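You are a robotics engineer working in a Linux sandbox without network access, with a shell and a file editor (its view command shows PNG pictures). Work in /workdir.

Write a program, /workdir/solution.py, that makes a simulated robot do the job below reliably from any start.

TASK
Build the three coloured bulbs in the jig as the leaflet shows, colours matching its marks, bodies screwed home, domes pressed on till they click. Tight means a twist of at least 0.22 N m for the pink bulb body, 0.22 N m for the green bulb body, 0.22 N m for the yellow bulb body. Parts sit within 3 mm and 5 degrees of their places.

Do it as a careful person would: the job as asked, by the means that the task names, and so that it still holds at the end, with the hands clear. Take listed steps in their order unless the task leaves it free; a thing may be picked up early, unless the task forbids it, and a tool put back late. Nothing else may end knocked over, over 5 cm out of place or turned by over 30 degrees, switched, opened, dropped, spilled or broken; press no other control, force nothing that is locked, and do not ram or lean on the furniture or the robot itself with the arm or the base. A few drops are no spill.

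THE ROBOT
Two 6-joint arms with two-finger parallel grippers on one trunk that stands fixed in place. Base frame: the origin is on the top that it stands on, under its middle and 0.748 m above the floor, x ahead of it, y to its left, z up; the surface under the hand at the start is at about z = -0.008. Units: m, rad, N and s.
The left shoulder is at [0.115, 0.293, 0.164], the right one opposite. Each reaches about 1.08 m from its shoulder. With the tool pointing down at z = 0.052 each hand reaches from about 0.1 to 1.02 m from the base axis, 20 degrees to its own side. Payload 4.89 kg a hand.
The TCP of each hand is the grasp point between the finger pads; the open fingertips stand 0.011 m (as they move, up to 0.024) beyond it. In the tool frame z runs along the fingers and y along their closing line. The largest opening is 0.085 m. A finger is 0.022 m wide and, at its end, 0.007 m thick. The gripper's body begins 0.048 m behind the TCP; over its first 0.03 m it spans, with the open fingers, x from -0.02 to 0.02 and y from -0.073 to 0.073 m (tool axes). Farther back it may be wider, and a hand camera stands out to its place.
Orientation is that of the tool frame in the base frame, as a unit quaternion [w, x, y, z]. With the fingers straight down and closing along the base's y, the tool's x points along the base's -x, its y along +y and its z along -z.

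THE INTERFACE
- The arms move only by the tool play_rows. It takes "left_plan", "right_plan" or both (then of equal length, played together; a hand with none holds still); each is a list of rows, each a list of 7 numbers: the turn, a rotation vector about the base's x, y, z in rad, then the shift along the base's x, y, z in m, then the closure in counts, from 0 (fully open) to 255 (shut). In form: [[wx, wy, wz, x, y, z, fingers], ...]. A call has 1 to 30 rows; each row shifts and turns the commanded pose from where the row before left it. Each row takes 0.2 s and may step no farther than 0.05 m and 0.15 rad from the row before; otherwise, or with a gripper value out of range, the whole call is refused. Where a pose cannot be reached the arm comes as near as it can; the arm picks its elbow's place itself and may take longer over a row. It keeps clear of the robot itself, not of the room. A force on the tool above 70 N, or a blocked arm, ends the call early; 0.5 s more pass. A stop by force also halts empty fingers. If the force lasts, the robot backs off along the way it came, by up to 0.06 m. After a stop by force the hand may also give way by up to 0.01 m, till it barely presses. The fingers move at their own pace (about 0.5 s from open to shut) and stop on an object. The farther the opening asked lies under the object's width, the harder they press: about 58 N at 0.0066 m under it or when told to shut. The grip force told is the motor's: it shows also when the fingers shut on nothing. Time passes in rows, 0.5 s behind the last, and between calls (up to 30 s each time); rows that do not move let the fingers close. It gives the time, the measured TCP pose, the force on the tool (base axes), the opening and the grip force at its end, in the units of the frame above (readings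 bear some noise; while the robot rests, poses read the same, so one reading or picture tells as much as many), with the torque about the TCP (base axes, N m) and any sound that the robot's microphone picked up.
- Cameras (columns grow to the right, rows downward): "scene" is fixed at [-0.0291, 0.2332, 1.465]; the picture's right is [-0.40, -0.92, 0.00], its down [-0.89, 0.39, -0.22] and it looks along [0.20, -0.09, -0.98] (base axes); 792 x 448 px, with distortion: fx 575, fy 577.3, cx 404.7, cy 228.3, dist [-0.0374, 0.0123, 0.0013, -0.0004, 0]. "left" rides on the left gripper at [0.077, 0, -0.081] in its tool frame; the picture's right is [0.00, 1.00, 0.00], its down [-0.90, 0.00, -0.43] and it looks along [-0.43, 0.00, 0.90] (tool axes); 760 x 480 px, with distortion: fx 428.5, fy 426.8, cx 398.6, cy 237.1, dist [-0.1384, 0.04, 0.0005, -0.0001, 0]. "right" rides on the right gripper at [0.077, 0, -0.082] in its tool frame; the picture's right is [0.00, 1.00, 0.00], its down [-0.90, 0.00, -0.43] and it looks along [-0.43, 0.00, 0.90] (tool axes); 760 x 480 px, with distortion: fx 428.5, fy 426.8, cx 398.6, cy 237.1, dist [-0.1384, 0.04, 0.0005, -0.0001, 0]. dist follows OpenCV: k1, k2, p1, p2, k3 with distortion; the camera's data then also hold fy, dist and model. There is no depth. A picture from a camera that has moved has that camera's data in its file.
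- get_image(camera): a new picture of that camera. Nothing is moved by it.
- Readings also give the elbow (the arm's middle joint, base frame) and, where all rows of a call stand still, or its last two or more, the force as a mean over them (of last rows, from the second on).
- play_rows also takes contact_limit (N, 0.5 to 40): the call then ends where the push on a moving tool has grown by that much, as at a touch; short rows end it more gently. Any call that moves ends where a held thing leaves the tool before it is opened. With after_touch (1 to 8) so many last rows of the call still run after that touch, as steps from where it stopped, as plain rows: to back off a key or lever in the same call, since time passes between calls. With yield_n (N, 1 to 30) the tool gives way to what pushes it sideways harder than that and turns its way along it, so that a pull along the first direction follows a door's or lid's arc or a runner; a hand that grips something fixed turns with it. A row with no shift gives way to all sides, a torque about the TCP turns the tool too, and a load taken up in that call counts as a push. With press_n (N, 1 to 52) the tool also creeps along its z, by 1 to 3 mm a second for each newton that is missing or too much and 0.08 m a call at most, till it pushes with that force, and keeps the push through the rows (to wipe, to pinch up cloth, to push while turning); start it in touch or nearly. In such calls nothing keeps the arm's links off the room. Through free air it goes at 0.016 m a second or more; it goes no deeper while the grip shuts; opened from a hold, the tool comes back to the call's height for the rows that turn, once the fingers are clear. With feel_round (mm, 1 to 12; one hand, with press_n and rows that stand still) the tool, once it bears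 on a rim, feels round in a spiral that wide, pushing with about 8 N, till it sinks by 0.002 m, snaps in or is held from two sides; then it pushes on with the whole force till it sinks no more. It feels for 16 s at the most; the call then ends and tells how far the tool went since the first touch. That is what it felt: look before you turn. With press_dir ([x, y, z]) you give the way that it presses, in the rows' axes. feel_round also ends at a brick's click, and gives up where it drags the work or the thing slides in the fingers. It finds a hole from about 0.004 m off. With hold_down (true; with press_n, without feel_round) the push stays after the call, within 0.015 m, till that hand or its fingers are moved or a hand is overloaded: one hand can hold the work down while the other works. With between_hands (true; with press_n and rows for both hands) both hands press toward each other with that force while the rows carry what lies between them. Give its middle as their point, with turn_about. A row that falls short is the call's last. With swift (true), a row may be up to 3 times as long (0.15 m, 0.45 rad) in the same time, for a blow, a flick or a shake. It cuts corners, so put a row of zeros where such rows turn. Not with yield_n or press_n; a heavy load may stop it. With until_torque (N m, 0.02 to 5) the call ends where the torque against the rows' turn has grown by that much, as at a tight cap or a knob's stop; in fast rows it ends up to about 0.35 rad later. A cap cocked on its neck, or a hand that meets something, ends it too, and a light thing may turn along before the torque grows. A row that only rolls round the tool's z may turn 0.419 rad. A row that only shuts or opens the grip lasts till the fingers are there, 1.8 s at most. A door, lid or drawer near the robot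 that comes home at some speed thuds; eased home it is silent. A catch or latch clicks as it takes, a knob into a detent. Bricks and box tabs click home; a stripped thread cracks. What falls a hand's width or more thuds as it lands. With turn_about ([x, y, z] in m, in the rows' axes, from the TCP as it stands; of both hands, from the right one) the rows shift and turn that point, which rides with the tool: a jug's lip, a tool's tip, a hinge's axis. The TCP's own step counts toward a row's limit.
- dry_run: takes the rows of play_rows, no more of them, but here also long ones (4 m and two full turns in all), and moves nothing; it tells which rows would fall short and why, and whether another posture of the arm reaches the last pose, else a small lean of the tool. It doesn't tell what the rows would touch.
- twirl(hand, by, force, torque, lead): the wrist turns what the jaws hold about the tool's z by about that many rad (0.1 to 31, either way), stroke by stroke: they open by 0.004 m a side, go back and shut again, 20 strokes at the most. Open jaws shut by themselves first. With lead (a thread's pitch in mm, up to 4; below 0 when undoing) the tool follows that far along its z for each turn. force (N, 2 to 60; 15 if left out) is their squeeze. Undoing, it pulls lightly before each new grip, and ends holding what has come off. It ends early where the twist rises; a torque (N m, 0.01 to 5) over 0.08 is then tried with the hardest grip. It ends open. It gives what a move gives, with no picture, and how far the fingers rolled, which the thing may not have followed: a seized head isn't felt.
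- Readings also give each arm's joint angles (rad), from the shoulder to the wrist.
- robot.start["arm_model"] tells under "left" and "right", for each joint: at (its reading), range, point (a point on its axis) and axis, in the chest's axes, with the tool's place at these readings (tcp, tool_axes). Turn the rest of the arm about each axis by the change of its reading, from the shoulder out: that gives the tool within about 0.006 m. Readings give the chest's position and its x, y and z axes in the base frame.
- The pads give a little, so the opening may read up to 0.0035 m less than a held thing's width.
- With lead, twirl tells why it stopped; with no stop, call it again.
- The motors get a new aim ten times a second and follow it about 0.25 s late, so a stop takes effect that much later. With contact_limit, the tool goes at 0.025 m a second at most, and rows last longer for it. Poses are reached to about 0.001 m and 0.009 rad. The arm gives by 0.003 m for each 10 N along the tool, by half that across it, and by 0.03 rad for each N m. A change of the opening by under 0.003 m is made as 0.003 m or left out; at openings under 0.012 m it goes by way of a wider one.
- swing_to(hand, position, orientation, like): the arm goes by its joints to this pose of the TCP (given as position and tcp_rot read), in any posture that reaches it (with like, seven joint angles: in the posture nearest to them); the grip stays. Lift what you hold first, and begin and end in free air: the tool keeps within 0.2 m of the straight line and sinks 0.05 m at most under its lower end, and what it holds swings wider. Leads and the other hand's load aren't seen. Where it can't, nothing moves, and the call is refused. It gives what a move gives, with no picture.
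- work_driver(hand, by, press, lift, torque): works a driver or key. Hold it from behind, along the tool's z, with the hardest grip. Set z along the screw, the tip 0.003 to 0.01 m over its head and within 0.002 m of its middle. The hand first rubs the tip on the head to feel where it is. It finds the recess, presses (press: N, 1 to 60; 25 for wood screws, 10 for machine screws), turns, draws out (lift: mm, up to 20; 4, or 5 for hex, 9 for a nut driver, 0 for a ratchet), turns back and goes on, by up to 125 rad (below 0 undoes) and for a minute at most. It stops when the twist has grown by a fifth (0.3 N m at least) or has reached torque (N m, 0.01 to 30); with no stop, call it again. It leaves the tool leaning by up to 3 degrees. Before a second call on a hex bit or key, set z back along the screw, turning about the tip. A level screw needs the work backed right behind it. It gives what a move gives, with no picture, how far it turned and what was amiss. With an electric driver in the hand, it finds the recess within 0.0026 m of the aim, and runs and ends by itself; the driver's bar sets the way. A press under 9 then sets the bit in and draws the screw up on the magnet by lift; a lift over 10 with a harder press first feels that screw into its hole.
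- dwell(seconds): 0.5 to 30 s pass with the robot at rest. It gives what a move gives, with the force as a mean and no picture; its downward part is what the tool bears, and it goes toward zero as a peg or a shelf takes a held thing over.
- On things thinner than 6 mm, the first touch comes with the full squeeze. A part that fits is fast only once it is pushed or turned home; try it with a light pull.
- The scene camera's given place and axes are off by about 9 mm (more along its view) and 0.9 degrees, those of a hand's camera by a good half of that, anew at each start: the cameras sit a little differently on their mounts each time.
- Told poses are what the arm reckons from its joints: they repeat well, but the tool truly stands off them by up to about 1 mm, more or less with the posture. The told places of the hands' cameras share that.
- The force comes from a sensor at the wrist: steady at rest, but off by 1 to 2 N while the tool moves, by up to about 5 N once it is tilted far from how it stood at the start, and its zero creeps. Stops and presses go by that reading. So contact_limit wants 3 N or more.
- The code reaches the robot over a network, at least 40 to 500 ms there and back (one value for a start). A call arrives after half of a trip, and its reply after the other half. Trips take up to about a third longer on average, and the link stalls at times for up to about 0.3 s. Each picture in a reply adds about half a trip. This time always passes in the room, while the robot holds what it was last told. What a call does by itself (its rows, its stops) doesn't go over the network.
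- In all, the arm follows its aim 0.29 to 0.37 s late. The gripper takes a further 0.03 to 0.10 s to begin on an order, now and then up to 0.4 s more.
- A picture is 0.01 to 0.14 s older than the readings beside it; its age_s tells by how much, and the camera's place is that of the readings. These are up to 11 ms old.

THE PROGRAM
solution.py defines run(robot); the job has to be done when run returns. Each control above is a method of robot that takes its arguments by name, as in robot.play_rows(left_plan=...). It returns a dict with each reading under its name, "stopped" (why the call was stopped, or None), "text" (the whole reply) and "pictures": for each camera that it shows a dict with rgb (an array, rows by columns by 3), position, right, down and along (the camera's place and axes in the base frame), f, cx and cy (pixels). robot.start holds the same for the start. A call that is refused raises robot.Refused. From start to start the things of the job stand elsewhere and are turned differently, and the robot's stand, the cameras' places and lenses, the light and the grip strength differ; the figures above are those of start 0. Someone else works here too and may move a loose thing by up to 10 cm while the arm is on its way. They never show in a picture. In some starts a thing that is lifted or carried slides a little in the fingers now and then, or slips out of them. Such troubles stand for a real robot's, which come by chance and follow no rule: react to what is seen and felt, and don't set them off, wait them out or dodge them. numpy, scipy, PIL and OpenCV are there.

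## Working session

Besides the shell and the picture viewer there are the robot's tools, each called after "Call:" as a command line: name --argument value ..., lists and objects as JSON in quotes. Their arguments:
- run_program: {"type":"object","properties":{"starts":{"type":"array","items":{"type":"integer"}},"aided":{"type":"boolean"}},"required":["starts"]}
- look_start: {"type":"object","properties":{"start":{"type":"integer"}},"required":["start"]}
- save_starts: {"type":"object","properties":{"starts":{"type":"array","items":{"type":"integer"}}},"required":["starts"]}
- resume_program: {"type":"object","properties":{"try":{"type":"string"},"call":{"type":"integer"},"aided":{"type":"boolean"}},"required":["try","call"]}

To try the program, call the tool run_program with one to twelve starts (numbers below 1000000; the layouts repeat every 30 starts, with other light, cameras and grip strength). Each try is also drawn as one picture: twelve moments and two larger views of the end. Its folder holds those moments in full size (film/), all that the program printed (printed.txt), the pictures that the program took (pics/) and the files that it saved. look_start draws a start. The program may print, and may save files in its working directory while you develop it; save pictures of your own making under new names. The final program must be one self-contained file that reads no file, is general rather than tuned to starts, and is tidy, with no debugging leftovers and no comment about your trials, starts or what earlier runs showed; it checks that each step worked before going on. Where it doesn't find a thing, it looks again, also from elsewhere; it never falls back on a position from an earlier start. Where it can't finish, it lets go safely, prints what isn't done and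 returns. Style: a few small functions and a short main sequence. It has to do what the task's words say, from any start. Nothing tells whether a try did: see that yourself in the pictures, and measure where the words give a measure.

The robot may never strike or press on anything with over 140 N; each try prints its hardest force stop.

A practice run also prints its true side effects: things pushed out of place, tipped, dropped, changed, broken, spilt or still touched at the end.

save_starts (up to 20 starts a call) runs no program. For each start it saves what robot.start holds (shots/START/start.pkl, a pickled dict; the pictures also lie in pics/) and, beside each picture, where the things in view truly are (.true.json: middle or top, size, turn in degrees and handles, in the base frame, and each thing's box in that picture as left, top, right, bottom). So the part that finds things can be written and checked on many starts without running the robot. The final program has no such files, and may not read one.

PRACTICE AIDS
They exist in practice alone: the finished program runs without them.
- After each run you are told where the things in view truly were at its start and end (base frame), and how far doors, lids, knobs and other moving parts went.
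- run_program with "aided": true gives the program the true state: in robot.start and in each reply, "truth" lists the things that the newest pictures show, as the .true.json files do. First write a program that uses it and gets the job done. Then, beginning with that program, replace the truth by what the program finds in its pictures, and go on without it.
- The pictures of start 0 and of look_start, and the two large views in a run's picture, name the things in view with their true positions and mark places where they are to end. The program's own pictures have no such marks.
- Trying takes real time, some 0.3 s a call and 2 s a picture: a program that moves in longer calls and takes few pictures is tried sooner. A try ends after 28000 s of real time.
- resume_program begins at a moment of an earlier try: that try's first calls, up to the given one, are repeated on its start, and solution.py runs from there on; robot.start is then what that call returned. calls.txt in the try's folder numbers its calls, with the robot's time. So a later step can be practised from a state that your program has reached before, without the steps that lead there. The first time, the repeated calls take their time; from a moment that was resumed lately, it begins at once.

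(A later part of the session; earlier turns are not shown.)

```bash
cd /workdir && cat src/30_view.py src/35_match.py src/40_fixtures.py dev.py
```

```text
# ---------------------------------------------------------------- pictures

HUES = {"pink": (332, 21, 0.3), "green": (132, 42, 0.27), "yellow": (48, 13, 0.5), "blue": (226, 24, 0.36), "wood": (24, 24, 0.22)}
FINISHES = (*HUES, "mark", "white", "pale", "dull", "dark")


def ramp(value, middle, width):
    return np.clip((value - middle) / width + 0.5, 0, 1)


def balanced(rgb):
    """The picture scaled so that the grey table top reads 1 in each channel."""
    pixels = rgb[:300:6, ::6].reshape(-1, 3) + 1.0
    grey = np.median(pixels[np.ptp(pixels, axis=1) < 0.3 * pixels.max(1)], 0)
    for _ in range(3):
        ratio = np.log(pixels / grey)
        plain = (np.ptp(ratio, axis=1) < 0.15) & (pixels.mean(1) < 175)
        grey = np.median(pixels[plain], 0) if plain.any() else grey
    return ((rgb + 1.0) / grey).astype(np.float32)


def finish_maps(image):
    """How well each pixel fits each finish, from 0 to 1."""
    hue, saturation, value = cv2.split(cv2.cvtColor(cv2.GaussianBlur(image, (0, 0), 0.7), cv2.COLOR_RGB2HSV))
    saturation = saturation * ramp(value, 0.25, 0.3)
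    maps = [ramp(abs((hue - middle + 180) % 360 - 180), span, -8) * ramp(saturation, least, 0.12) for middle, span, least in HUES.values()]
    dull = ramp(saturation, 0.33, -0.12)
    bright = ramp(value, 1.35, 0.4)
    return np.stack([*maps, np.max(maps[:3], 0), dull * bright, dull * ramp(value, 0.7, 0.4), dull, 1 - bright], -1)


class View:
    """A picture from a hand's camera."""

    def __init__(self, hand, picture):
        self.hand, self.lens = hand, picture
        axes = Rotation.from_matrix(np.transpose([picture["right"], picture["down"], picture["along"]])).as_matrix()
        self.told = pose_of(picture["position"], axes)
        centres, radii = hand.balls(hand.pose[None], hand.opening)
        self.robot_balls = np.vstack([np.c_[centres[0], radii][:-9], MAST_BALLS])
        image = balanced(picture["rgb"])
        self.size = np.array(image.shape[1::-1])
        self.finishes = finish_maps(image).astype(np.float16)
        tones = np.log(cv2.GaussianBlur(image, (0, 0), 0.8) + 1)
        self.tones = 2 * tones - 1.3 * tones.mean(-1, keepdims=True)
        self.mount()

    def mount(self):
        """Take over what is known of the camera's true seat, and note how far each pixel sees past the robot."""
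        self.pose = self.told @ moved(np.eye(4), self.hand.camera_error)
        self.free = np.full(self.size[::-1], np.inf, np.float32)
        depths = to_local(self.pose, self.robot_balls[:, :3])[:, 2]
        for depth, ball in sorted(zip(depths, self.robot_balls), key=lambda pair: -pair[0]):
            if depth > 1.3 * ball[3]:
                radius = int(self.lens["f"] * (ball[3] + 0.001) / depth)
                cv2.circle(self.free, self.project(ball[:3]).astype(int).tolist(), radius, depth - ball[3] / 2, -1)

    def project(self, points, pose=None):
        local = to_local(self.pose if pose is None else pose, points)
        flat = local[..., :2] / np.maximum(local[..., 2:], 0.01)
        k1, k2, p1, p2, _ = self.lens["dist"]
        square = np.minimum(flat[..., :1] ** 2 + flat[..., 1:] ** 2, 4)
        bent = flat * (1 + square * (k1 + k2 * square) + 2 * (flat @ [[p2], [p1]])) + square * [p2, p1]
        return bent * [self.lens["f"], self.lens["fy"]] + [self.lens["cx"], self.lens["cy"]]

    def locate(self, points):
        """Row and column of each point, and whether it is in sight."""
        pixels = self.project(points) + 0.5
        inside = np.clip(pixels, 3, self.size - 4)
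        column, row = inside[..., 0].astype(int), inside[..., 1].astype(int)
        return row, column, (inside == pixels).all(-1) & ((points - self.pose[:3, 3]) @ self.pose[:3, 2] < self.free[row, column])

    def edges(self, points, directions, reach):
        """For model edges: the picture's best edge within so many pixels, its normal, its offset and its strength."""
        pixels = self.project(points)
        normals = unit((self.project(points + 1e-4 * directions) - pixels)[:, ::-1] * [1, -1])
        offsets = np.arange(-reach - 1, reach + 1.1, 0.5)
        grid = (pixels[:, None] + offsets[:, None] * normals[:, None]).astype(np.float32)
        tones = cv2.remap(self.tones, grid, None, cv2.INTER_LINEAR, borderMode=cv2.BORDER_REPLICATE)
        slope = np.linalg.norm(tones[:, 2:] - tones[:, :-2], axis=-1)
        before, here, after = slope[:, :-2], slope[:, 1:-1], slope[:, 2:]
        strength = here * (here > before) * (here >= after)
        best = np.arange(len(points)), (strength / (1 + 2 * (offsets[2:-2] / reach) ** 2)).argmax(1)
        offset = (offsets[2:-2] + np.clip(0.25 * (after - before) / (abs(2 * here - before - after) + 1e-9), -0.25, 0.25))[best]
        return pixels + offset[:, None] * normals, normals, offset, ramp(strength[best], 0.03, 0.03)

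    def patches(self, finish, height):
        """Middles of the patches with that finish, taken to lie at that height."""
        mask = (self.finishes[..., FINISHES.index(finish)] > 0.5).astype(np.uint8)
        _, _, stats, middles = cv2.connectedComponentsWithStats(mask)
        matrix = np.array([[self.lens["f"], 0, self.lens["cx"]], [0, self.lens["fy"], self.lens["cy"]], [0, 0, 1]])
        flat = cv2.undistortPoints(np.nan_to_num(middles)[:, None], matrix, np.array(self.lens["dist"], float))[:, 0]
        rays = np.c_[flat, np.ones(len(flat))] @ self.pose[:3, :3].T
        depths = (height - self.pose[2, 3]) / np.minimum(rays[:, 2], -0.1)
        areas = stats[:, 4] * (depths / self.lens["f"]) ** 2
        return (self.pose[:3, 3] + depths[:, None] * rays)[(areas > 7e-5) & (areas < 0.006) & (stats[:, 4] > 25)]


# ---------------------------------------------------------------- matching shapes to pictures

TELLING = {"pale": 0.25, "dull": 0.1}
UPRIGHT, FREE = np.array([1e-5, 1e-5, 1e-5, 0.01, 0.01, 0.003]), np.array([0.2, 0.2, 0.2, 0.01, 0.01, 0.01])


def pattern(spots):
    """Arrays of place, normal, finish and weight from a list of such spots."""
    places, normals, finishes, weights = zip(*spots)
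    return np.array(places), np.array(normals), np.array([*map(FINISHES.index, finishes)]), np.array(weights) / sum(weights)


@cache
def part_pattern(kind, colour):
    spots = []
    for a, b, normal, (_, _, finish) in zip(kind.corners, kind.corners[1:], kind.normals, kind.outline):
        area = (a[0] + b[0]) * np.linalg.norm(b - a) * TELLING.get(finish, 1)
        count = int(30 * area / kind.radius ** 2)
        for i in range(count if normal[0] > -0.1 else 0):
            spots.append((swept(a + (b - a) * (i + 0.5) / count, 2.4 * i), swept(normal, 2.4 * i), finish.replace("own", colour), 1))
    return pattern(spots)


def agreement(spots, poses, views):
    """For each pose, the share of the pattern that the views show with the right finish."""
    places, normals, finishes, weights = spots
    places, normals = to_world(poses, places), normals @ np.swapaxes(poses[..., :3, :3], -1, -2)
    right, total = np.zeros(poses.shape[:-2]), 0.02 * max(len(views), 1) ** 0.5
    for view in views:
        row, column, seen = view.locate(places)
        weight = weights * seen * np.maximum(np.einsum("...i,...i", unit(view.pose[:3, 3] - places), normals), 0)
        right, total = right + (weight * view.finishes[row, column, finishes]).sum(-1), total + weight.sum(-1)
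    return right / total


def climb(rate, guesses, spread, rounds=8):
    """The best-rated row that is found by scattering ever closer round the best guesses."""
    rng = np.random.default_rng(0)
    for i in range(rounds):
        best = guesses[np.argsort(-rate(guesses))[:10]]
        guesses = np.vstack([best, np.repeat(best, 7, 0) + rng.normal(size=(70, len(spread))) * spread * 0.7 ** i])
    return best[0]


def sightings(thing, views, reach, others=()):
    """For each view: points of the thing's edges in its own frame, where the view shows them, and weighted normals."""
    for view in views:
        points, directions = thing.contour(view, others)
        if len(points):
            pixels, normals, _, strength = view.edges(points, directions, reach)
            yield view, to_local(thing.pose, points), pixels, normals * strength[:, None]


def adjusted(misses, guess, spread, scale):
    """One robust least-squares step on misses in pixels, for unknowns that should lie within the spread of zero."""
    base = misses(guess)
    slopes = np.transpose([(misses(guess + 1e-3 * step) - base) * 1e3 for step in np.diag(spread)])
    step = np.zeros(len(guess))
    for _ in range(6):
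        weighted = slopes.T / (1 + ((base + slopes @ step) / scale) ** 2) / (3 * scale) ** 2
        step = -np.linalg.solve(weighted @ slopes + np.eye(len(guess)), weighted @ base + guess / spread)
    return guess + step * spread


def fitted(thing, views, spread, others=(), axes=np.eye(3), reaches=(6, 4, 2.5, 2)):
    """The thing with its edges laid on those in the views; the spread tells how far it may turn and shift along the axes."""
    def pose(change):
        return moved(thing.pose, (change.reshape(2, 3) @ axes.T).ravel())

    def misses(change):
        return np.concatenate([[0], *(((view.project(to_world(pose(change), points)) - pixels) * normals).sum(1)
                                      for view, points, pixels, normals in seen)])
    found, change = replace(thing), np.zeros(6)
    for reach in reaches:
        seen = list(sightings(found, views, reach, others))
        change = adjusted(misses, change, np.array(spread), reach / 3)
        found.pose = pose(change)
    found.score = support(found, views, others)
    return found


def support(thing, views, others=()):
    """The share of the thing's edges that the views show."""
    hits, count = 0, 10
    for view in views:
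        points, directions = thing.contour(view, others)
        if len(points):
            leeway = 0.8 + 0.12 / np.linalg.norm(thing.middle - view.pose[:3, 3])
            _, _, offset, strength = view.edges(points, directions, 3)
            hits, count = hits + strength @ ramp(abs(offset), leeway, -1), count + len(points)
    return hits / count


def shows(thing, finish, views):
    """The share of the thing's faces with that finish that have it in the views."""
    places, normals, finishes, weights = part_pattern(thing.kind, thing.colour)
    return agreement((places, normals, finishes, 10 * weights * (finishes == FINISHES.index(finish))), thing.pose, views)


def resting(kind, rows, table):
    """Poses from rows of the middle's x and y, the gap to the table, and the axis's lean and heading."""
    x, y, gap, tilt, heading = np.moveaxis(rows, -1, 0)
    radii, heights = kind.corners.T
    low = (np.multiply.outer(np.cos(tilt), heights - kind.height / 2) - np.multiply.outer(abs(np.sin(tilt)), radii)).min(-1)
    middle = np.stack([x, y, table + np.clip(gap, 0, 0.045) - low], -1)
    return pose_of(middle, turn("z", heading) @ turn("y", tilt)) @ pose_of(-UP * kind.height / 2)


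def part_near(kind, colour, point, views, table):
    """The best account that the views give of such a part lying about there."""
    around = point + 0.02 * np.vstack([np.eye(3), -np.eye(3)])
    views = sorted((view for view in views if view.locate(point)[2]),
                   key=lambda view: np.linalg.norm(view.pose[:3, 3] - point) - view.locate(around)[2].mean())[:5]
    spots, stereo, found = part_pattern(kind, colour), len(views) > 1, [Thing(kind, colour, pose_of(point))]
    for tilt in kind.leans:
        lying = 0 < tilt < np.pi
        spread = np.array([0.006, 0.006, 0.004 * stereo, 0.15 * lying, 0.3])
        guesses = np.random.default_rng(0).normal(size=(500 if lying else 150, 5)) * spread * [2, 2, 1, 1, 20]
        best = climb(lambda rows: agreement(spots, resting(kind, rows, table), views), guesses + [*point[:2], 0, tilt, 0], spread)
        thing = Thing(kind, colour, resting(kind, best, table))
        if agreement(spots, thing.pose, views) > 0.35:
            thing = fitted(thing, views, (FREE if lying else UPRIGHT) * [1, 1, 1, 1, 1, max(stereo, 0.1)])
            thing.score *= min(1, 0.2 + 1.6 * shows(thing, colour or kind.finish, views))
            found.append(thing)
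    return max(found, key=lambda thing: thing.score - 0.04 * (lean(thing.pose) > 0.01))


def overlap(a, b):
    return min(distance_to(solid, inner.middle) for outer, inner in ((a, b), (b, a)) for solid in outer.solids()) < 0.004


def find_parts(kind, colour, count, views, table, possible):
    """Up to so many parts of a kind and colour that the views show at possible places."""
    finishes = {colour or kind.finish, kind.finish or colour}
    seeds = [Thing(kind, colour, pose_of([x, y, table])) for finish in sorted(finishes) for view in views
             for x, y, _ in view.patches(finish, table + 0.6 * kind.height)]
    seeds = [seed for seed in seeds if possible(seed)]
    rating = agreement(part_pattern(kind, colour), np.reshape([seed.pose for seed in seeds], (-1, 4, 4)), views)
    found, tried = [], []
    for seed in (seeds[i] for i in np.argsort(-rating)):
        sure = [thing for thing in found if thing.score > 0.65]
        if len(sure) == count:
            break
        if not any(overlap(seed, thing) for thing in sure) and all(np.linalg.norm(seed.middle - old) > 0.02 for old in tried):
            tried.append(seed.middle)
            thing = part_near(kind, colour, seed.middle, views, table)
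            if thing.score > 0.48 and possible(thing) and all(thing.score > old.score for old in found if overlap(thing, old)):
                found = [old for old in found if not overlap(thing, old)] + [thing]
    return sorted(found, key=lambda thing: -thing.score)[:count]


# ---------------------------------------------------------------- the jig, the rack and the leaflet

SOCKETS = [pose_of([0, y, 0]) for y in (0.1, 0, -0.1)]
MARK = np.array([(-0.0377, y, 0.0122) for y in (-0.014, -0.005, 0.005, 0.014)])
SLANT = turn("y", -np.arctan2(0.265, 0.193))


def board_spots(half, height):
    """Wood just inside the edge of a board and none just outside."""
    border = [(x, y, x, 0) for x in (-1, 1) for y in np.linspace(-0.9, 0.9, 8)] + [(x, y, 0, y) for x in (-0.6, 0, 0.6) for y in (-1, 1)]
    return [((x * half[0] + out * dx, y * half[1] + out * dy, height), UP, finish, weight)
            for x, y, dx, dy in border for out, finish, weight in ((-0.006, "wood", 1), (0.01, "dull", 0.4))]


def mark_spots(socket, finish):
    return [(point, UP, finish, 1.5) for point in to_world(socket, MARK)]


JIG = (pattern(board_spots((0.044, 0.16), 0.012) + [spot for socket in SOCKETS for spot in mark_spots(socket, "mark")]),
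       [(pose_of(), (0.044, 0.16, 0.012))] + [(socket, half) for socket in SOCKETS for half in ((0.029, 0.018), (0.02, 0.043))])
RACK = (pattern(board_spots((0.029, 0.12), 0.006)),
        [(pose_of(), (0.029, 0.12, 0.006))] + [(pose_of([0, y, 0]), (0.019, 0.024)) for y in (0.08, 0, -0.08)])
LEAFLET = (pattern([(SLANT @ [x, y, 0], SLANT[:, 2], "white", 1) for x in (0.008, 0.05, 0.13, 0.25) for y in np.linspace(-0.2, 0.2, 7)]
                   + [(SLANT @ [x, y, 0], UP, "dark", 1) for x in (0.01, 0.05, 0.1, 0.15) for y in (-0.225, 0.225)]
                   + [((x, y, 0), UP, "dark", 0.7) for x in (-0.012, -0.04) for y in np.linspace(-0.2, 0.2, 7)]),
           [(pose_of(SLANT @ [0.164, 0, -0.08], SLANT), (0.168, 0.215, 0.085))])


def find_fixture(fixture, views, table, where=lambda points: True):
    """Pose of a fixture whose front faces the robot, and how well the views agree with it."""
    def poses(rows):
        return pose_of(rows * [1, 1, 0] + UP * table, turn("z", rows[..., 2]))
    guesses = np.mgrid[0.1:0.8:0.02, -0.5:0.5:0.03, -1.2:1.21:0.2].reshape(3, -1).T
    guesses = guesses[where(guesses * [1, 1, 0])].reshape(-1, 3)
    best = poses(climb(lambda rows: agreement(fixture[0], poses(rows), views), guesses, [0.012, 0.02, 0.1], 12))
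    return best, agreement(fixture[0], best, views)


def mark_colour(socket, views):
    return max(COLOURS, key=lambda colour: agreement(pattern(mark_spots(socket, colour)), np.eye(4), views))


def calibrate(hand, views, jig):
    """Find the true seat of the hand's camera together with the jig's pose, from views of the jig from many sides."""
    def misses(x):
        pose, mount = moved(jig, x[6:]), moved(np.eye(4), x[:6])
        return np.concatenate([((view.project(to_world(pose @ socket, points), view.told @ mount) - pixels) * normals).sum(1)
                               for socket, (view, points, pixels, normals) in seen])
    spread, x = np.array([0.02, 0.02, 0.02, 0.01, 0.01, 0.01, 1e-5, 1e-5, 0.05, 0.02, 0.02, 0.02]), np.zeros(12)
    shown = [find_fixture(JIG, [view], jig[2, 3], lambda p: np.linalg.norm(p - jig[:3, 3], axis=1) < 0.035)[0] for view in views]
    for reach in (10, 8, 5, 3, 2, 2):
        seen = [(socket, sighting) for view, pose in zip(views, shown) for socket in SOCKETS
                for sighting in sightings(Thing(SOCKET, "", pose @ socket), [view], reach)]
        x = adjusted(misses, x, spread, reach / 3)
        hand.camera_error, shown = x[:6], [moved(jig, x[6:])] * len(views)
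        for view in views:
            view.mount()
    if np.median(abs(misses(x))) > 0.7:
        raise Trouble(f"the {hand.side} camera does not show the jig clearly")
    return shown[0]




# ---- development logging (never part of the final file)
import time as _t, pickle as _p, traceback as _tb
_L=[]; _B=[None]; _V=[]
def _log(*a): _L.append(f"{_B[0].reading['t']:7.1f} c{_N[0]} "+' '.join(str(x) for x in a))
_N=[0]; _TR=[[]]
def _mm(v): return (np.asarray(v)*1000).round(1).tolist()
def _true(t):
    c=[u for u in _TR[0] if u['name']==t.name]
    if not c: return ''
    u=min(c,key=lambda u:np.linalg.norm(t.middle-u['centre'])); return f"| true {u['centre']} tilt {u['tilt']} err {_mm(t.middle-u['centre'])}"
def _wrap(name,fmt,owner=None):
    f=getattr(owner,name) if owner else globals()[name]
    def g(*a,**k):
        try: r=f(*a,**k)
        except Trouble as e:
            if not getattr(e,'told',0): e.told=1; _log('TROUBLE in',name,':',e)
            raise
        s=fmt(r,*a,**k)
        if s is not None: _log(name,s)
        return r
    setattr(owner,name,g) if owner else globals().__setitem__(name,g)
import sys as _s
def _fit(r,t,views,*a,**k):
    who=_s._getframe(2).f_code.co_name
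    if who!='part_near': return f"{who} {t.name} sc {r.score:.2f} d {_mm(r.middle-t.middle)} lean {np.degrees(lean(r.pose)):.1f} {_true(r)}"
_wrap('fitted',_fit)
_wrap('calibrate',lambda r,h,v,j:f"{h.side} {len(v)} {h.camera_error.round(4)} {r[:3,3].round(4)}")
_wrap('find_fixture',lambda r,f,v,*a:f"{r[0][:2,3].round(3)} {r[1]:.2f}" if len(v)>1 else None)
_wrap('find_parts',lambda r,k,c,*a:f"{c} {k.name} "+' '.join(f"{t.middle.round(3)} {np.degrees(lean(t.pose)):.0f} sc {t.score:.2f}" for t in r))
_wrap('plan_grasp',lambda r,b,t,*a:f"==== {t.name} {t.middle.round(3)} {r[0].side} tilt {np.degrees(np.arccos(np.clip(-r[1][2,2],-1,1))):.0f} open {r[2]:.3f}")
_wrap('feel',lambda r,h,p,*a,**k:f"{r} off {_mm(h.pose[:3,3]-p[:3,3])} F {h.read('force')}",Hand)
_wrap('grip',lambda r,h,*a:f"{h.opening} {h.read('finger_force')}",Hand)
_wrap('winding_route',lambda r,*a:len(r),Router)
_wrap('look',lambda r,h:_V.append(dict(n=_N[0],side=h.side,pose=h.pose,opening=h.opening,err=h.camera_error.copy(),truth=_TR[0],table=h.bench.table,things=[(t.kind.name,t.colour,t.pose.copy()) for t in h.bench.things()],load=h.load and (h.load.kind.name,h.load.colour,h.load.pose.copy()),fixed=h.bench.fixed)),Hand)
_wrap('screw_home',lambda r,h,*a:f"T {h.read('ft_torque')} F {h.read('force')}")
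for _n in ('take_hold','lift','recover','insert','set_down','press_home','check_built','let_go'): _wrap(_n,lambda *a,**k:None)
_init=Bench.__init__
def _i(s,robot): _B[0]=s; _init(s,robot)
Bench.__init__=_i
_run=run
def run(robot):
    class R:
        def __getattr__(s,k):
            f=getattr(robot,k)
            if k not in('play_rows','get_image','dwell','dry_run'): return f
            def g(**kw):
                _N[0]+=1; r=f(**kw); _TR[0]=r.get('truth',_TR[0])
                if k=='play_rows':
                    sd='left' if 'left_plan' in kw else 'right'; tx=r['text']
                    if 'heard' in tx: _log('HEARD',tx[tx.index('heard'):][:50].split('\n')[0],len(kw[sd+'_plan']))
                    if 'until_torque' in kw: _log('turn',len(kw[sd+'_plan']),(r['stopped'] or '')[:18],r[sd+'_ft_torque'],r[sd+'_force'])
                    elif _s._getframe(2).f_code.co_name=='screw_home': _L[-1]+=f" {r[sd+'_ft_torque'][2]}"
                    elif r['stopped'] and 'contact_limit' not in kw: _log('STOPPED',r['stopped'][:150])
                return r
            return g
    t0=_t.time()
    try: _run(R()); end='END'
    except Exception: end='CRASH '+_tb.format_exc()
    _log(end); open('log.txt','w').write('\n'.join(_L)); _p.dump(_V,open('views.pkl','wb'))
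    print(end[-150:],[len(b)-1 for b in _B[0].bulbs.values()],'cpu',round(_t.process_time()),'wall',round(_t.time()-t0))
```

```bash
cd /workdir; ls runs/015_start0; wc -l runs/015_start*/log.txt; cat lab.py
```

```text
calls.txt
film
film.png
log.txt
pics
printed.txt
solution.py
views.pkl
  252 runs/015_start0/log.txt
  266 runs/015_start3/log.txt
  270 runs/015_start5/log.txt
   54 runs/015_start9/log.txt
  842 total
"""offline helper: loads src pieces and saved pictures"""
import glob,json,sys,time,pickle,os
exec(''.join(open(f).read() for f in sorted(glob.glob('/workdir/src/*.py'))))
np.set_printoptions(precision=4,suppress=True,linewidth=170)
_CAM=pose_of([0.077,0,-0.0813],Rotation.from_matrix(np.array([[0,1,0],[-.9027,0,-.4302],[-.4302,0,.9027]]).T).as_matrix())
class H:
    def __init__(s,side): s.side=side; s.camera_error=np.zeros(6)
    balls=Hand.balls
def load(f,hand,opening=0.085):
    d=json.load(open(f[:-4]+'.json')); d['rgb']=cv2.imread(f)[...,::-1].copy()
    R=Rotation.from_matrix(np.transpose([d['right'],d['down'],d['along']])).as_matrix()
    hand.pose=pose_of(d['position'],R)@np.linalg.inv(_CAM); hand.opening=opening
    v=View(hand,d); v.f=f; return v
def pics(run,side='*'): return [f for f in sorted(glob.glob(f'/workdir/runs/{run}/pics/*_{side}.png'),key=lambda f:int(f.split('/')[-1].split('_')[0])) if '/000_' not in f and 'scene' not in f]
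def tile(ims,cols,out='/workdir/tmp/s.png'):
    ims=list(ims)
    while len(ims)%cols: ims.append(ims[0]*0)
    cv2.imwrite(out,np.vstack([np.hstack(ims[i:i+cols]) for i in range(0,len(ims),cols)]))
def classes(v):
    C=np.array([(180,50,255),(0,200,0),(0,230,255),(255,60,0),(20,60,110),(255,255,255)],float)
    im=np.clip(v.finishes[...,:6].astype(float)@C,0,255).astype(np.uint8)
    im=np.maximum(im,v.lens['rgb'][...,::-1]//3); m=(v.free<1).astype(np.uint8)
    im[cv2.dilate(m,np.ones((3,3)))>m]=(0,0,255); return im
def draw(v,things=(),fix=(),sc=1):
    im=v.lens['rgb'][...,::-1].copy(); im=cv2.resize(im,None,fx=sc,fy=sc,interpolation=cv2.INTER_CUBIC if sc>1 else cv2.INTER_AREA)
    def dots(P,c):
        for x,y in (v.project(P)+.5)*sc-.5:
            if abs(x)<5000 and abs(y)<5000: cv2.circle(im,(int(x*16),int(y*16)),12,c,-1,cv2.LINE_AA,4)
    for t in things: dots(t.contour(v,[u for u in things if u is not t and np.linalg.norm(u.middle-t.middle)<.15])[0],(0,0,255))
    for f,p in fix: dots(to_world(p,f[0][0]),(255,255,0))
    return im
def crop(v,things,at,half=.045,n=260):
    d=np.linalg.norm(at-v.pose[:3,3]); r=v.lens['f']*half/d; sc=n/2/r; im=draw(v,things,sc=sc); c=(v.project(at)+.5)*sc-.5
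    return cv2.getRectSubPix(im,(n,n),tuple(map(float,c)))
def yaw(p): return round(float(np.degrees(np.arctan2(p[1,0],p[0,0]))),1)
```

```bash
cd /workdir && cut -c1-170 runs/015_start0/log.txt | sed -e 's/| true \[[^]]*\]//' | head -130
```

```text
   90.0 c35 find_fixture [0.288 0.041] 0.84
   90.0 c35 find_fixture [0.406 0.015] 0.82
   90.0 c35 find_fixture [ 0.569 -0.067] 0.88
  126.2 c52 calibrate left 12 [ 0.0093  0.0003  0.0045  0.0024 -0.0012 -0.0058] [ 0.2857  0.0437 -0.008 ]
  167.9 c69 calibrate right 12 [ 0.0057  0.0035  0.0026 -0.0001  0.0001 -0.003 ] [ 0.2856  0.0438 -0.0078]
  167.9 c69 find_parts pink bulb dome [ 0.49  -0.203  0.014] 0 sc 0.89
  167.9 c69 find_parts green bulb dome [ 0.035 -0.179  0.014] 0 sc 0.96
  167.9 c69 find_parts yellow bulb dome [ 0.414 -0.158  0.014] 0 sc 0.96
  167.9 c69 find_parts pink light disc [ 0.19  -0.171 -0.001] 0 sc 0.87
  167.9 c69 find_parts green light disc [ 0.307 -0.219 -0.002] 0 sc 0.91
  167.9 c69 find_parts yellow light disc [ 0.199 -0.325 -0.002] 0 sc 0.78
  167.9 c69 find_parts pink bulb body [0.386 0.06  0.029] 0 sc 0.86
  167.9 c69 find_parts green bulb body [0.158 0.029 0.023] 0 sc 0.86
  167.9 c69 find_parts yellow bulb body [0.492 0.239 0.023] 0 sc 0.84
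  167.9 c69 find_parts  bulb driver [0.092 0.117 0.019] 0 sc 0.89 [0.333 0.45  0.019] 0 sc 0.81 [0.188 0.095 0.019] 0 sc 0.77
  167.9 c69 find_parts  heat sink [ 0.51  -0.002 -0.   ] 0 sc 0.88 [0.372 0.377 0.   ] 0 sc 0.78 [0.157 0.311 0.   ] 0 sc 0.71
  167.9 c69 plan_grasp ==== pink bulb body [0.386 0.06  0.029] left tilt 0 open 0.077
  197.6 c75 fitted confirm pink bulb body sc 0.82 d [0.2, 0.3, -0.0] lean 0.0  tilt 0 err [0.1, 0.4, 0.3]
  201.9 c77 feel False off [-0.2, 0.1, 1.7] F [0.4 0.1 0.1]
  201.9 c78 fitted confirm pink bulb body sc 0.82 d [0.1, -0.1, -0.0] lean 0.0  tilt 0 err [0.2, 0.3, 0.3]
  204.4 c80 grip 0.0556 57.7
  206.2 c81 feel False off [-0.3, -0.0, 0.3] F [ 0.6 -0.2 -1. ]
  208.4 c83 fitted check_load pink bulb body sc 0.79 d [-0.2, 0.2, -0.1] lean 0.0  tilt 0 err [-0.5, -0.1, -0.0]
  208.4 c83 fitted check_load pink bulb body sc 0.79 d [-0.2, 0.1, -0.2] lean 0.1  tilt 0 err [-0.5, -0.2, -0.1]
  208.4 c83 fitted check_load pink bulb body sc 0.79 d [-2.6, 1.0, 3.0] lean 0.0  tilt 0 err [-0.4, -0.1, -0.1]
  208.4 c83 fitted seat_of socket sc 0.85 d [0.3, -0.1, 0.0] lean 0.0 
  212.1 c85 feel False off [0.1, 0.0, 0.4] F [-0.3 -0.5 -0.5]
  214.2 c86 feel True off [-0.2, -0.1, 3.8] F [-0.1 -1.2  0.8]
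  214.2 c87 turn 24  [-0.04, -0.11, 0.03] [2.9, -1.9, 2.4]
  234.5 c92 grip 0.0556 57.8
  234.5 c93 turn 30  [-0.01, -0.01, 0.03] [-0.1, 0.1, 2.7]
  246.1 c94 turn 17  [-0.04, -0.03, 0.01] [-0.6, 0.8, 5.9]
  265.3 c99 grip 0.0556 58.0
  265.3 c100 turn 30 stopped in row 7 ( [0.08, 0.04, -0.1] [0.4, -0.5, -0.5] 0.12 0.12 0.15 0.14 0.16 0.17 0.17 0.18 0.18 0.8 0.79
  284.3 c111 screw_home T [-0.04 -0.02  0.79] F [-0.4 -0.5 -0.5]
  288.0 c114 fitted check_built pink bulb body sc 0.80 d [0.4, 0.1, 0.3] lean 0.4  tilt 0 err [-0.3, -0.1, 0.3]
  288.0 c114 plan_grasp ==== green bulb body [0.158 0.029 0.023] left tilt 0 open 0.077
  294.3 c117 fitted confirm green bulb body sc 0.85 d [0.1, -0.3, -0.0] lean 0.0  tilt 0 err [0.2, 0.2, 0.2]
  298.7 c119 feel False off [-0.2, 0.0, 0.7] F [-0.1 -1.   0.4]
  298.7 c120 fitted confirm green bulb body sc 0.80 d [-0.1, -0.2, -0.0] lean 0.0  tilt 0 err [0.2, -0.0, 0.2]
  301.9 c122 grip 0.0532 57.0
  303.6 c123 feel False off [0.3, -0.0, 0.2] F [ 0.1  0.  -0.7]
  306.2 c125 fitted check_load green bulb body sc 0.79 d [-0.1, 0.1, -0.1] lean 0.2  tilt 0 err [-0.1, 0.4, -0.4]
  306.2 c125 fitted check_load green bulb body sc 0.79 d [-0.1, 0.0, -0.2] lean 0.3  tilt 0 err [-0.1, 0.3, -0.4]
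  306.2 c125 fitted check_load green bulb body sc 0.80 d [-2.8, 2.8, 2.6] lean 0.4  tilt 0 err [-0.0, 0.2, -0.5]
  306.2 c125 fitted seat_of socket sc 0.81 d [0.4, -0.2, 0.0] lean 0.0 
  310.1 c127 feel False off [-0.3, -0.2, 0.5] F [ 0.3  0.3 -0.6]
  312.1 c128 feel True off [-0.0, -0.1, 4.1] F [-0.1  0.  -0.1]
  312.1 c129 turn 23  [-0.19, 0.1, 0.01] [-1.0, -0.5, 2.6]
  333.2 c134 grip 0.0532 57.2
  333.2 c135 turn 30  [-0.02, -0.04, 0.0] [-1.9, 0.8, 2.7]
  339.9 c136 turn 17  [0.06, -0.02, 0.02] [-2.1, 0.1, 6.0]
  344.1 c137 turn 1  [0.09, 0.04, 0.05] [-1.8, 0.0, 5.7]
  360.9 c142 grip 0.0528 56.8
  360.9 c143 turn 30 stopped in row 7 ( [0.1, 0.03, -0.13] [0.2, -0.6, -0.1] 0.1 0.13 0.15 0.16 0.19 0.16 0.17 0.59 0.51
  376.8 c152 screw_home T [0.02 0.09 0.51] F [ 0.2 -0.5  0.6]
  380.6 c155 fitted check_built green bulb body sc 0.83 d [0.3, -0.1, 0.3] lean 0.3  tilt 0 err [-0.1, -0.3, 0.3]
  380.6 c155 plan_grasp ==== yellow bulb body [0.492 0.239 0.023] left tilt 0 open 0.077
  385.0 c158 fitted confirm yellow bulb body sc 0.84 d [0.4, -0.2, 0.0] lean 0.0  tilt 0 err [0.2, -0.2, 0.2]
  389.3 c160 feel False off [-0.0, 0.1, 0.5] F [ 0.  -0.2 -0.2]
  389.3 c161 fitted confirm yellow bulb body sc 0.80 d [-0.2, 0.1, 0.0] lean 0.0  tilt 0 err [0.0, -0.1, 0.2]
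  391.8 c163 grip 0.0552 52.2
  393.8 c164 feel False off [-0.2, -0.1, 0.4] F [ 0.3 -0.1 -1.1]
  397.8 c166 fitted check_load yellow bulb body sc 0.80 d [0.5, 0.1, 0.2] lean 0.5  tilt 0 err [-0.2, -0.4, -0.1]
  397.8 c166 fitted check_load yellow bulb body sc 0.80 d [0.5, 0.1, 0.2] lean 0.5  tilt 0 err [-0.2, -0.4, -0.0]
  397.8 c166 fitted check_load yellow bulb body sc 0.80 d [1.9, -0.9, -1.7] lean 0.5  tilt 0 err [-0.3, -0.4, 0.0]
  397.8 c166 fitted seat_of socket sc 0.80 d [0.5, -0.2, -0.0] lean 0.0 
  401.5 c168 feel False off [0.5, -0.5, 0.1] F [ 0.5  0.3 -0.1]
  403.6 c169 feel True off [0.0, 0.3, 4.0] F [-0.2 -0.6  0.4]
  403.6 c170 turn 25  [-0.09, 0.11, 0.03] [-3.7, -2.1, 2.2]
  424.5 c175 grip 0.0552 52.1
  424.5 c176 turn 30  [0.02, 0.09, 0.04] [-1.6, -2.6, 3.0]
  431.3 c177 turn 17  [0.12, 0.11, 0.03] [-3.3, 1.5, 6.0]
  450.6 c182 grip 0.0552 51.5
  450.6 c183 turn 30 stopped in row 6 ( [0.02, -0.06, -0.12] [-0.7, -0.7, -0.6] 0.13 0.14 0.16 0.16 0.18 0.18 0.19 0.17 0.18 0.8 0.7
  469.4 c194 screw_home T [-0.1   0.01  0.7 ] F [0.1 1.  0.1]
  473.2 c197 fitted check_built yellow bulb body sc 0.80 d [0.6, 0.1, 0.3] lean 0.5  tilt 0 err [0.5, -0.2, 0.3]
  473.2 c197 plan_grasp ==== bulb driver [0.188 0.095 0.019] left tilt 0 open 0.034
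  479.2 c200 fitted confirm bulb driver sc 0.86 d [0.2, -0.2, 0.0] lean 0.0  tilt 0 err [-0.4, -0.2, -0.2]
  482.7 c202 feel False off [-0.3, 0.2, 0.3] F [ 0.1 -0.2 -0.5]
  482.7 c203 fitted confirm bulb driver sc 0.83 d [-0.1, 0.1, 0.0] lean 0.0  tilt 0 err [-0.4, -0.1, -0.2]
  485.2 c205 grip 0.012 58.5
  487.0 c206 feel False off [0.0, 0.1, 0.0] F [-0.3  0.  -1. ]
  489.9 c208 fitted check_load bulb driver sc 0.80 d [-0.1, -0.3, 0.0] lean 0.3  tilt 0 err [0.4, -0.2, -0.3]
  489.9 c208 fitted check_load bulb driver sc 0.81 d [0.5, -0.7, -1.2] lean 1.1  tilt 0 err [1.0, -0.6, -1.6]
  489.9 c208 fitted check_load bulb driver sc 0.54 d [-1.9, 0.9, 1.9] lean 2.9  tilt 0 err [3.1, -1.7, -2.7]
  489.9 c208 fitted seat_of pink bulb body sc 0.83 d [0.1, -0.3, 0.0] lean 0.0  tilt 0 err [-0.1, -0.5, -0.0]
  494.7 c210 feel False off [0.3, -0.2, -0.3] F [0.5 0.8 0. ]
  496.9 c211 feel True off [-0.1, -0.3, 4.2] F [0.4 0.2 1.3]
  500.3 c214 fitted check_built bulb driver sc 0.81 d [0.2, -0.3, 0.3] lean 0.3  tilt 0 err [-0.1, 0.5, 0.0]
  500.3 c214 plan_grasp ==== bulb driver [0.092 0.117 0.019] left tilt 0 open 0.034
  504.3 c217 fitted confirm bulb driver sc 0.87 d [0.2, -0.2, 0.0] lean 0.0  tilt 0 err [-0.3, 0.0, -0.2]
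  507.8 c219 feel False off [0.5, 0.3, -0.3] F [0.8 0.1 0.5]
  507.8 c220 fitted confirm bulb driver sc 0.85 d [-0.2, 0.3, -0.0] lean 0.0  tilt 0 err [-0.5, 0.3, -0.2]
  510.3 c222 grip 0.012 57.1
  512.1 c223 feel False off [0.3, -0.0, -0.7] F [ 0.9 -0.5 -0.2]
  515.3 c225 fitted check_load bulb driver sc 0.78 d [0.1, -0.3, 0.0] lean 0.1  tilt 0 err [-0.3, 0.1, 0.5]
  515.3 c225 fitted check_load bulb driver sc 0.80 d [0.5, -0.7, -0.9] lean 0.6  tilt 0 err [0.0, -0.3, -0.5]
  515.3 c225 fitted check_load bulb driver sc 0.61 d [-1.7, 1.9, 4.9] lean 4.1  tilt 0 err [-0.3, 0.1, 1.7]
  515.3 c225 fitted seat_of green bulb body sc 0.83 d [0.1, -0.2, 0.0] lean 0.0  tilt 0 err [0.0, -0.6, -0.0]
  520.1 c227 feel False off [0.2, -0.6, 0.3] F [ 0.5 -0.1 -0.1]
  522.5 c228 feel True off [0.1, -0.6, 4.0] F [0.2 0.3 1.3]
  525.8 c231 fitted check_built bulb driver sc 0.86 d [-0.2, -0.5, 0.1] lean 0.1  tilt 0 err [-0.3, 0.1, -0.2]
  525.8 c231 plan_grasp ==== bulb driver [0.333 0.45  0.019] left tilt 0 open 0.034
  531.6 c234 fitted confirm bulb driver sc 0.87 d [0.3, -0.2, 0.0] lean 0.0  tilt 0 err [0.3, 0.1, -0.2]
  535.1 c236 feel False off [0.1, -0.0, 0.0] F [ 0.2 -0.9 -0.3]
  535.1 c237 fitted confirm bulb driver sc 0.87 d [0.0, -0.2, -0.0] lean 0.0  tilt 0 err [0.3, -0.1, -0.2]
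  537.6 c239 grip 0.012 57.5
  539.4 c240 feel False off [-0.2, -0.0, -0.5] F [ 0.5 -0.1 -0.9]
  544.8 c242 fitted check_load bulb driver sc 0.81 d [-0.3, 0.1, 0.0] lean 0.1  tilt 0 err [-0.1, -0.0, 0.3]
  544.8 c242 fitted check_load bulb driver sc 0.80 d [0.1, -0.6, -1.4] lean 0.8  tilt 0 err [0.2, -0.7, -1.1]
  544.8 c242 fitted check_load bulb driver sc 0.79 d [-1.5, 2.2, 4.2] lean 1.3  tilt 0 err [0.8, -1.6, -2.8]
  544.8 c242 fitted seat_of yellow bulb body sc 0.82 d [-0.2, -0.1, 0.0] lean 0.0  tilt 0 err [0.2, -0.5, -0.0]
  549.5 c244 feel False off [-0.1, 0.0, 0.5] F [0.5 0.1 0.2]
  551.7 c245 feel True off [0.2, -0.3, 4.2] F [0.2 0.8 1. ]
  555.1 c248 fitted check_built bulb driver sc 0.84 d [0.4, -0.0, 0.1] lean 0.3  tilt 0 err [-0.2, 0.6, -0.1]
  555.1 c248 plan_grasp ==== heat sink [ 0.157  0.311 -0.   ] right tilt 0 open 0.068
  585.8 c256 fitted confirm heat sink sc 0.79 d [-0.3, 0.1, 0.0] lean 0.0  tilt 0 err [-0.2, 0.5, -0.3]
  589.7 c258 feel False off [-0.1, 0.4, -0.4] F [-0.6 -0.7  1. ]
  589.7 c259 fitted confirm heat sink sc 0.75 d [-0.1, -0.1, 0.0] lean 0.0  tilt 0 err [-0.3, 0.5, -0.3]
  592.2 c261 grip 0.0448 53.2
  594.2 c262 feel False off [-0.2, 0.4, -0.9] F [-0.7 -0.5 -0.9]
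  597.5 c264 fitted check_load heat sink sc 0.73 d [-0.3, -0.1, 0.2] lean 0.1  tilt 0 err [-0.3, -0.2, -0.2]
  597.5 c264 fitted check_load heat sink sc 0.72 d [-0.6, -0.5, 0.8] lean 0.9  tilt 0 err [-0.6, -0.6, 0.4]
  597.5 c264 fitted check_load heat sink sc 0.72 d [-0.8, -1.0, 1.4] lean 0.8  tilt 0 err [-0.5, -0.5, 0.3]
  597.5 c264 fitted seat_of pink bulb body sc 0.83 d [-0.4, 0.1, 0.0] lean 0.0  tilt 0 err [-0.6, -0.1, -0.0]
  601.4 c266 feel False off [0.7, -0.4, -0.3] F [-0.6 -0.7  0.2]
  603.7 c267 feel True off [1.1, -0.4, 4.3] F [ 0.  -0.4  0.4]
  607.2 c270 fitted check_built heat sink sc 0.72 d [0.4, -0.2, 0.2] lean 0.2  tilt 0 err [-0.8, -0.5, 0.0]
  607.2 c270 plan_grasp ==== heat sink [ 0.51  -0.002 -0.   ] right tilt 0 open 0.068
```

```bash
cd /workdir && for s in 0 3 5; do echo == $s; grep -n "dome" runs/015_start$s/log.txt | head -1 >/dev/null; awk '/==== .*dome/{p=1} p' runs/015_start$s/log.txt | sed -e 's/| true \[[^]]*\]//' | cut -c1-150 | head -$([ $s = 5 ] && echo 36 || echo 12); done; grep -h "grip " runs/015_start*/log.txt | awk '{print $4,$5}' | tr '\n' ';'
```

```text
== 0
  806.0 c367 plan_grasp ==== pink bulb dome [ 0.49  -0.203  0.013] right tilt 0 open 0.077
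  831.2 c374 fitted confirm pink bulb dome sc 0.70 d [-0.0, -0.1, 0.0] lean 0.0  tilt 0 err [-0.3, 0.6, 0.3]
  835.9 c376 feel False off [0.2, -0.0, 0.5] F [-0.4 -0.4  0.1]
  835.9 c377 fitted confirm pink bulb dome sc 0.78 d [-0.1, -0.2, 0.0] lean 0.0  tilt 0 err [-0.4, 0.5, 0.3]
  839.1 c379 TROUBLE in grip : the fingers did not close on the bulb dome
  860.9 c390 find_parts pink bulb dome [ 0.489 -0.203  0.014] 0 sc 0.92
  860.9 c390 plan_grasp ==== pink bulb dome [ 0.489 -0.203  0.013] right tilt 0 open 0.077
  868.3 c393 fitted confirm pink bulb dome sc 0.67 d [0.3, 0.3, 0.0] lean 0.0  tilt 0 err [-0.2, 0.0, 0.3]
  873.0 c395 feel False off [0.0, -0.1, -0.7] F [-0.8 -0.3  0.4]
  873.0 c396 fitted confirm pink bulb dome sc 0.83 d [-0.1, 0.2, 0.0] lean 0.0  tilt 0 err [-0.3, 0.2, 0.3]
  876.2 c398 TROUBLE in grip : the fingers did not close on the bulb dome
  897.2 c409 find_parts pink bulb dome [ 0.49  -0.203  0.014] 0 sc 0.93
== 3
  934.0 c386 plan_grasp ==== pink bulb dome [ 0.324 -0.256  0.018] right tilt 0 open 0.077
  939.1 c389 fitted confirm pink bulb dome sc 0.74 d [0.8, 0.3, 0.0] lean 0.0  tilt 0 err [0.1, -0.8, -0.1]
  944.6 c391 feel False off [0.3, -0.0, 0.2] F [-0.4 -0.2  0.5]
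  944.6 c392 fitted confirm pink bulb dome sc 0.85 d [-0.3, 0.1, 0.0] lean 0.0  tilt 0 err [-0.2, -0.6, -0.1]
  948.7 c394 TROUBLE in grip : the fingers did not close on the bulb dome
  973.0 c405 find_parts pink bulb dome [ 0.325 -0.256  0.019] 0 sc 0.96
  973.0 c405 plan_grasp ==== pink bulb dome [ 0.325 -0.256  0.018] right tilt 0 open 0.077
  979.6 c408 fitted confirm pink bulb dome sc 0.73 d [0.2, -0.1, 0.0] lean 0.0  tilt 0 err [0.1, -0.2, -0.1]
  985.0 c410 feel False off [0.4, -0.1, 0.9] F [0.2 0.5 0.6]
  985.0 c411 fitted confirm pink bulb dome sc 0.86 d [0.1, 0.2, 0.0] lean 0.0  tilt 0 err [0.2, -0.1, -0.1]
  988.5 c413 TROUBLE in grip : the fingers did not close on the bulb dome
 1014.1 c424 find_parts pink bulb dome [ 0.325 -0.257  0.019] 0 sc 0.96
== 5
  938.2 c414 plan_grasp ==== pink bulb dome [ 0.474 -0.168  0.014] right tilt 0 open 0.077
  964.9 c421 fitted confirm pink bulb dome sc 0.86 d [0.1, 0.2, 0.0] lean 0.0  tilt 0 err [-0.2, 0.4, -0.3]
  969.8 c423 feel False off [0.1, -0.0, 0.1] F [ 0.2 -0.2  0.6]
  969.8 c424 fitted confirm pink bulb dome sc 0.88 d [-0.6, 0.2, 0.0] lean 0.0  tilt 0 err [-0.7, 0.7, -0.3]
  973.2 c426 grip 0.052 28.9
  975.3 c427 feel False off [-0.4, -0.0, -0.3] F [ 0.4 -0.3 -0.1]
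  979.4 c429 fitted check_load pink bulb dome sc 0.38 d [0.0, -0.1, 0.1] lean 0.3  tilt 0 err [-0.4, -0.5, -0.2]
  979.4 c429 fitted check_load pink bulb dome sc 0.55 d [-0.4, -0.7, -1.3] lean 8.9  tilt 0 err [-0.9, -1.2, -1.7]
  979.4 c429 fitted check_load pink bulb dome sc 0.43 d [-1.0, -1.3, 2.2] lean 6.6  tilt 0 err [0.2, -0.2, -2.7]
  979.4 c429 fitted seat_of pink bulb body sc 0.73 d [-0.3, -0.2, -0.0] lean 0.0  tilt 0 err [0.2, -0.2, -0.6]
  984.2 c431 feel False off [0.4, 0.5, 0.5] F [0.9 0.7 2.1]
  986.3 c432 feel True off [0.4, 0.6, 5.5] F [3.2 2.  0.8]
  991.7 c435 HEARD heard: snap 13
  999.6 c438 fitted check_built pink bulb dome sc 0.80 d [-0.5, 0.0, 0.8] lean 0.1  tilt 0 err [-0.1, 0.0, 0.2]
  999.6 c438 plan_grasp ==== green bulb dome [ 0.363 -0.297  0.014] right tilt 0 open 0.077
 1005.7 c441 fitted confirm green bulb dome sc 0.87 d [0.1, 0.1, 0.0] lean 0.0  tilt 0 err [0.1, 0.1, -0.3]
 1010.6 c443 feel False off [-0.6, 0.2, 1.0] F [0.3 0.  0.9]
 1010.6 c444 fitted confirm green bulb dome sc 0.86 d [-0.3, -0.2, 0.0] lean 0.0  tilt 0 err [-0.2, -0.1, -0.3]
 1014.2 c446 grip 0.0508 26.3
 1016.2 c447 feel False off [-0.2, 0.1, -0.1] F [0.4 0.1 0. ]
 1020.8 c449 fitted check_load green bulb dome sc 0.42 d [-0.2, -0.4, 0.2] lean 0.2  tilt 0 err [-0.8, -0.0, 0.1]
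 1020.8 c449 fitted check_load green bulb dome sc 0.57 d [-0.9, -1.2, -1.1] lean 8.9  tilt 0 err [-1.6, -0.8, -1.2]
 1020.8 c449 fitted check_load green bulb dome sc 0.53 d [-2.2, -2.2, 3.8] lean 5.3  tilt 0 err [-0.9, -0.1, -1.5]
 1020.8 c449 fitted seat_of green bulb body sc 0.73 d [-0.5, -0.3, -0.0] lean 0.0  tilt 0 err [-0.8, 0.0, -0.6]
 1025.7 c451 feel False off [0.2, 0.2, -0.3] F [0.  0.1 0.1]
 1028.1 c452 feel True off [0.3, 0.6, 3.7] F [-0.1 -0.6  1.9]
 1037.0 c456 HEARD heard: snap 15
 1045.2 c459 fitted check_built green bulb dome sc 0.83 d [-0.3, -0.1, 0.2] lean 0.2  tilt 0 err [-0.6, 0.2, -0.4]
 1045.2 c459 plan_grasp ==== yellow bulb dome [ 0.486 -0.314  0.014] right tilt 0 open 0.077
 1050.5 c462 fitted confirm yellow bulb dome sc 0.83 d [-0.3, 0.2, 0.0] lean 0.0  tilt 0 err [-0.5, -0.3, -0.3]
 1055.5 c464 feel False off [-0.1, 0.1, 0.4] F [0.5 0.1 1.4]
 1055.5 c465 fitted confirm yellow bulb dome sc 0.89 d [-0.3, -0.1, 0.0] lean 0.0  tilt 0 err [-0.8, -0.4, -0.3]
 1058.8 c467 grip 0.0516 27.1
 1060.9 c468 feel False off [0.0, 0.1, 0.4] F [-0.2 -0.5  0.6]
 1064.6 c470 fitted check_load yellow bulb dome sc 0.43 d [0.3, 0.2, 0.1] lean 0.5  tilt 0 err [-0.7, 0.3, 0.2]
 1064.6 c470 fitted check_load yellow bulb dome sc 0.64 d [-1.7, -1.1, -0.5] lean 12.6  tilt 0 err [-2.7, -1.0, -0.4]
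0.0556 57.7;0.0556 57.8;0.0556 58.0;0.0532 57.0;0.0532 57.2;0.0528 56.8;0.0552 52.2;0.0552 52.1;0.0552 51.5;0.012 58.5;0.012 57.1;0.012 57.5;0.0448 53.2;0.0452 53.7;0.0448 53.5;0.0184 52.3;0.018 50.6;0.0188 58.6;in grip;in grip;in grip;in grip;in grip;in grip;in grip;in grip;0.0536 63.1;0.0536 76.4;0.0532 76.7;0.0548 70.9;0.0536 75.7;0.0532 76.5;0.0556 73.0;0.0556 77.1;0.0556 78.0;0.012 77.8;0.012 77.6;0.012 77.5;0.0448 71.9;0.0444 63.3;0.0456 77.8;0.0188 70.1;0.0188 66.1;0.0184 62.0;in grip;in grip;in grip;in grip;in grip;in grip;in grip;in grip;0.0544 39.9;0.0536 44.1;0.0532 44.1;0.054 38.7;0.0532 43.9;0.0532 44.4;0.0552 40.6;0.0552 40.3;0.0552 39.2;0.012 44.1;0.012 44.7;0.012 45.4;0.0456 44.3;0.0452 40.9;0.044 44.5;0.0188 40.1;0.0188 44.8;0.0176 36.8;0.052 28.9;0.0508 26.3;0.0516 27.1;0.055 44.5;0.0547 41.4;0.0547 41.6;
```

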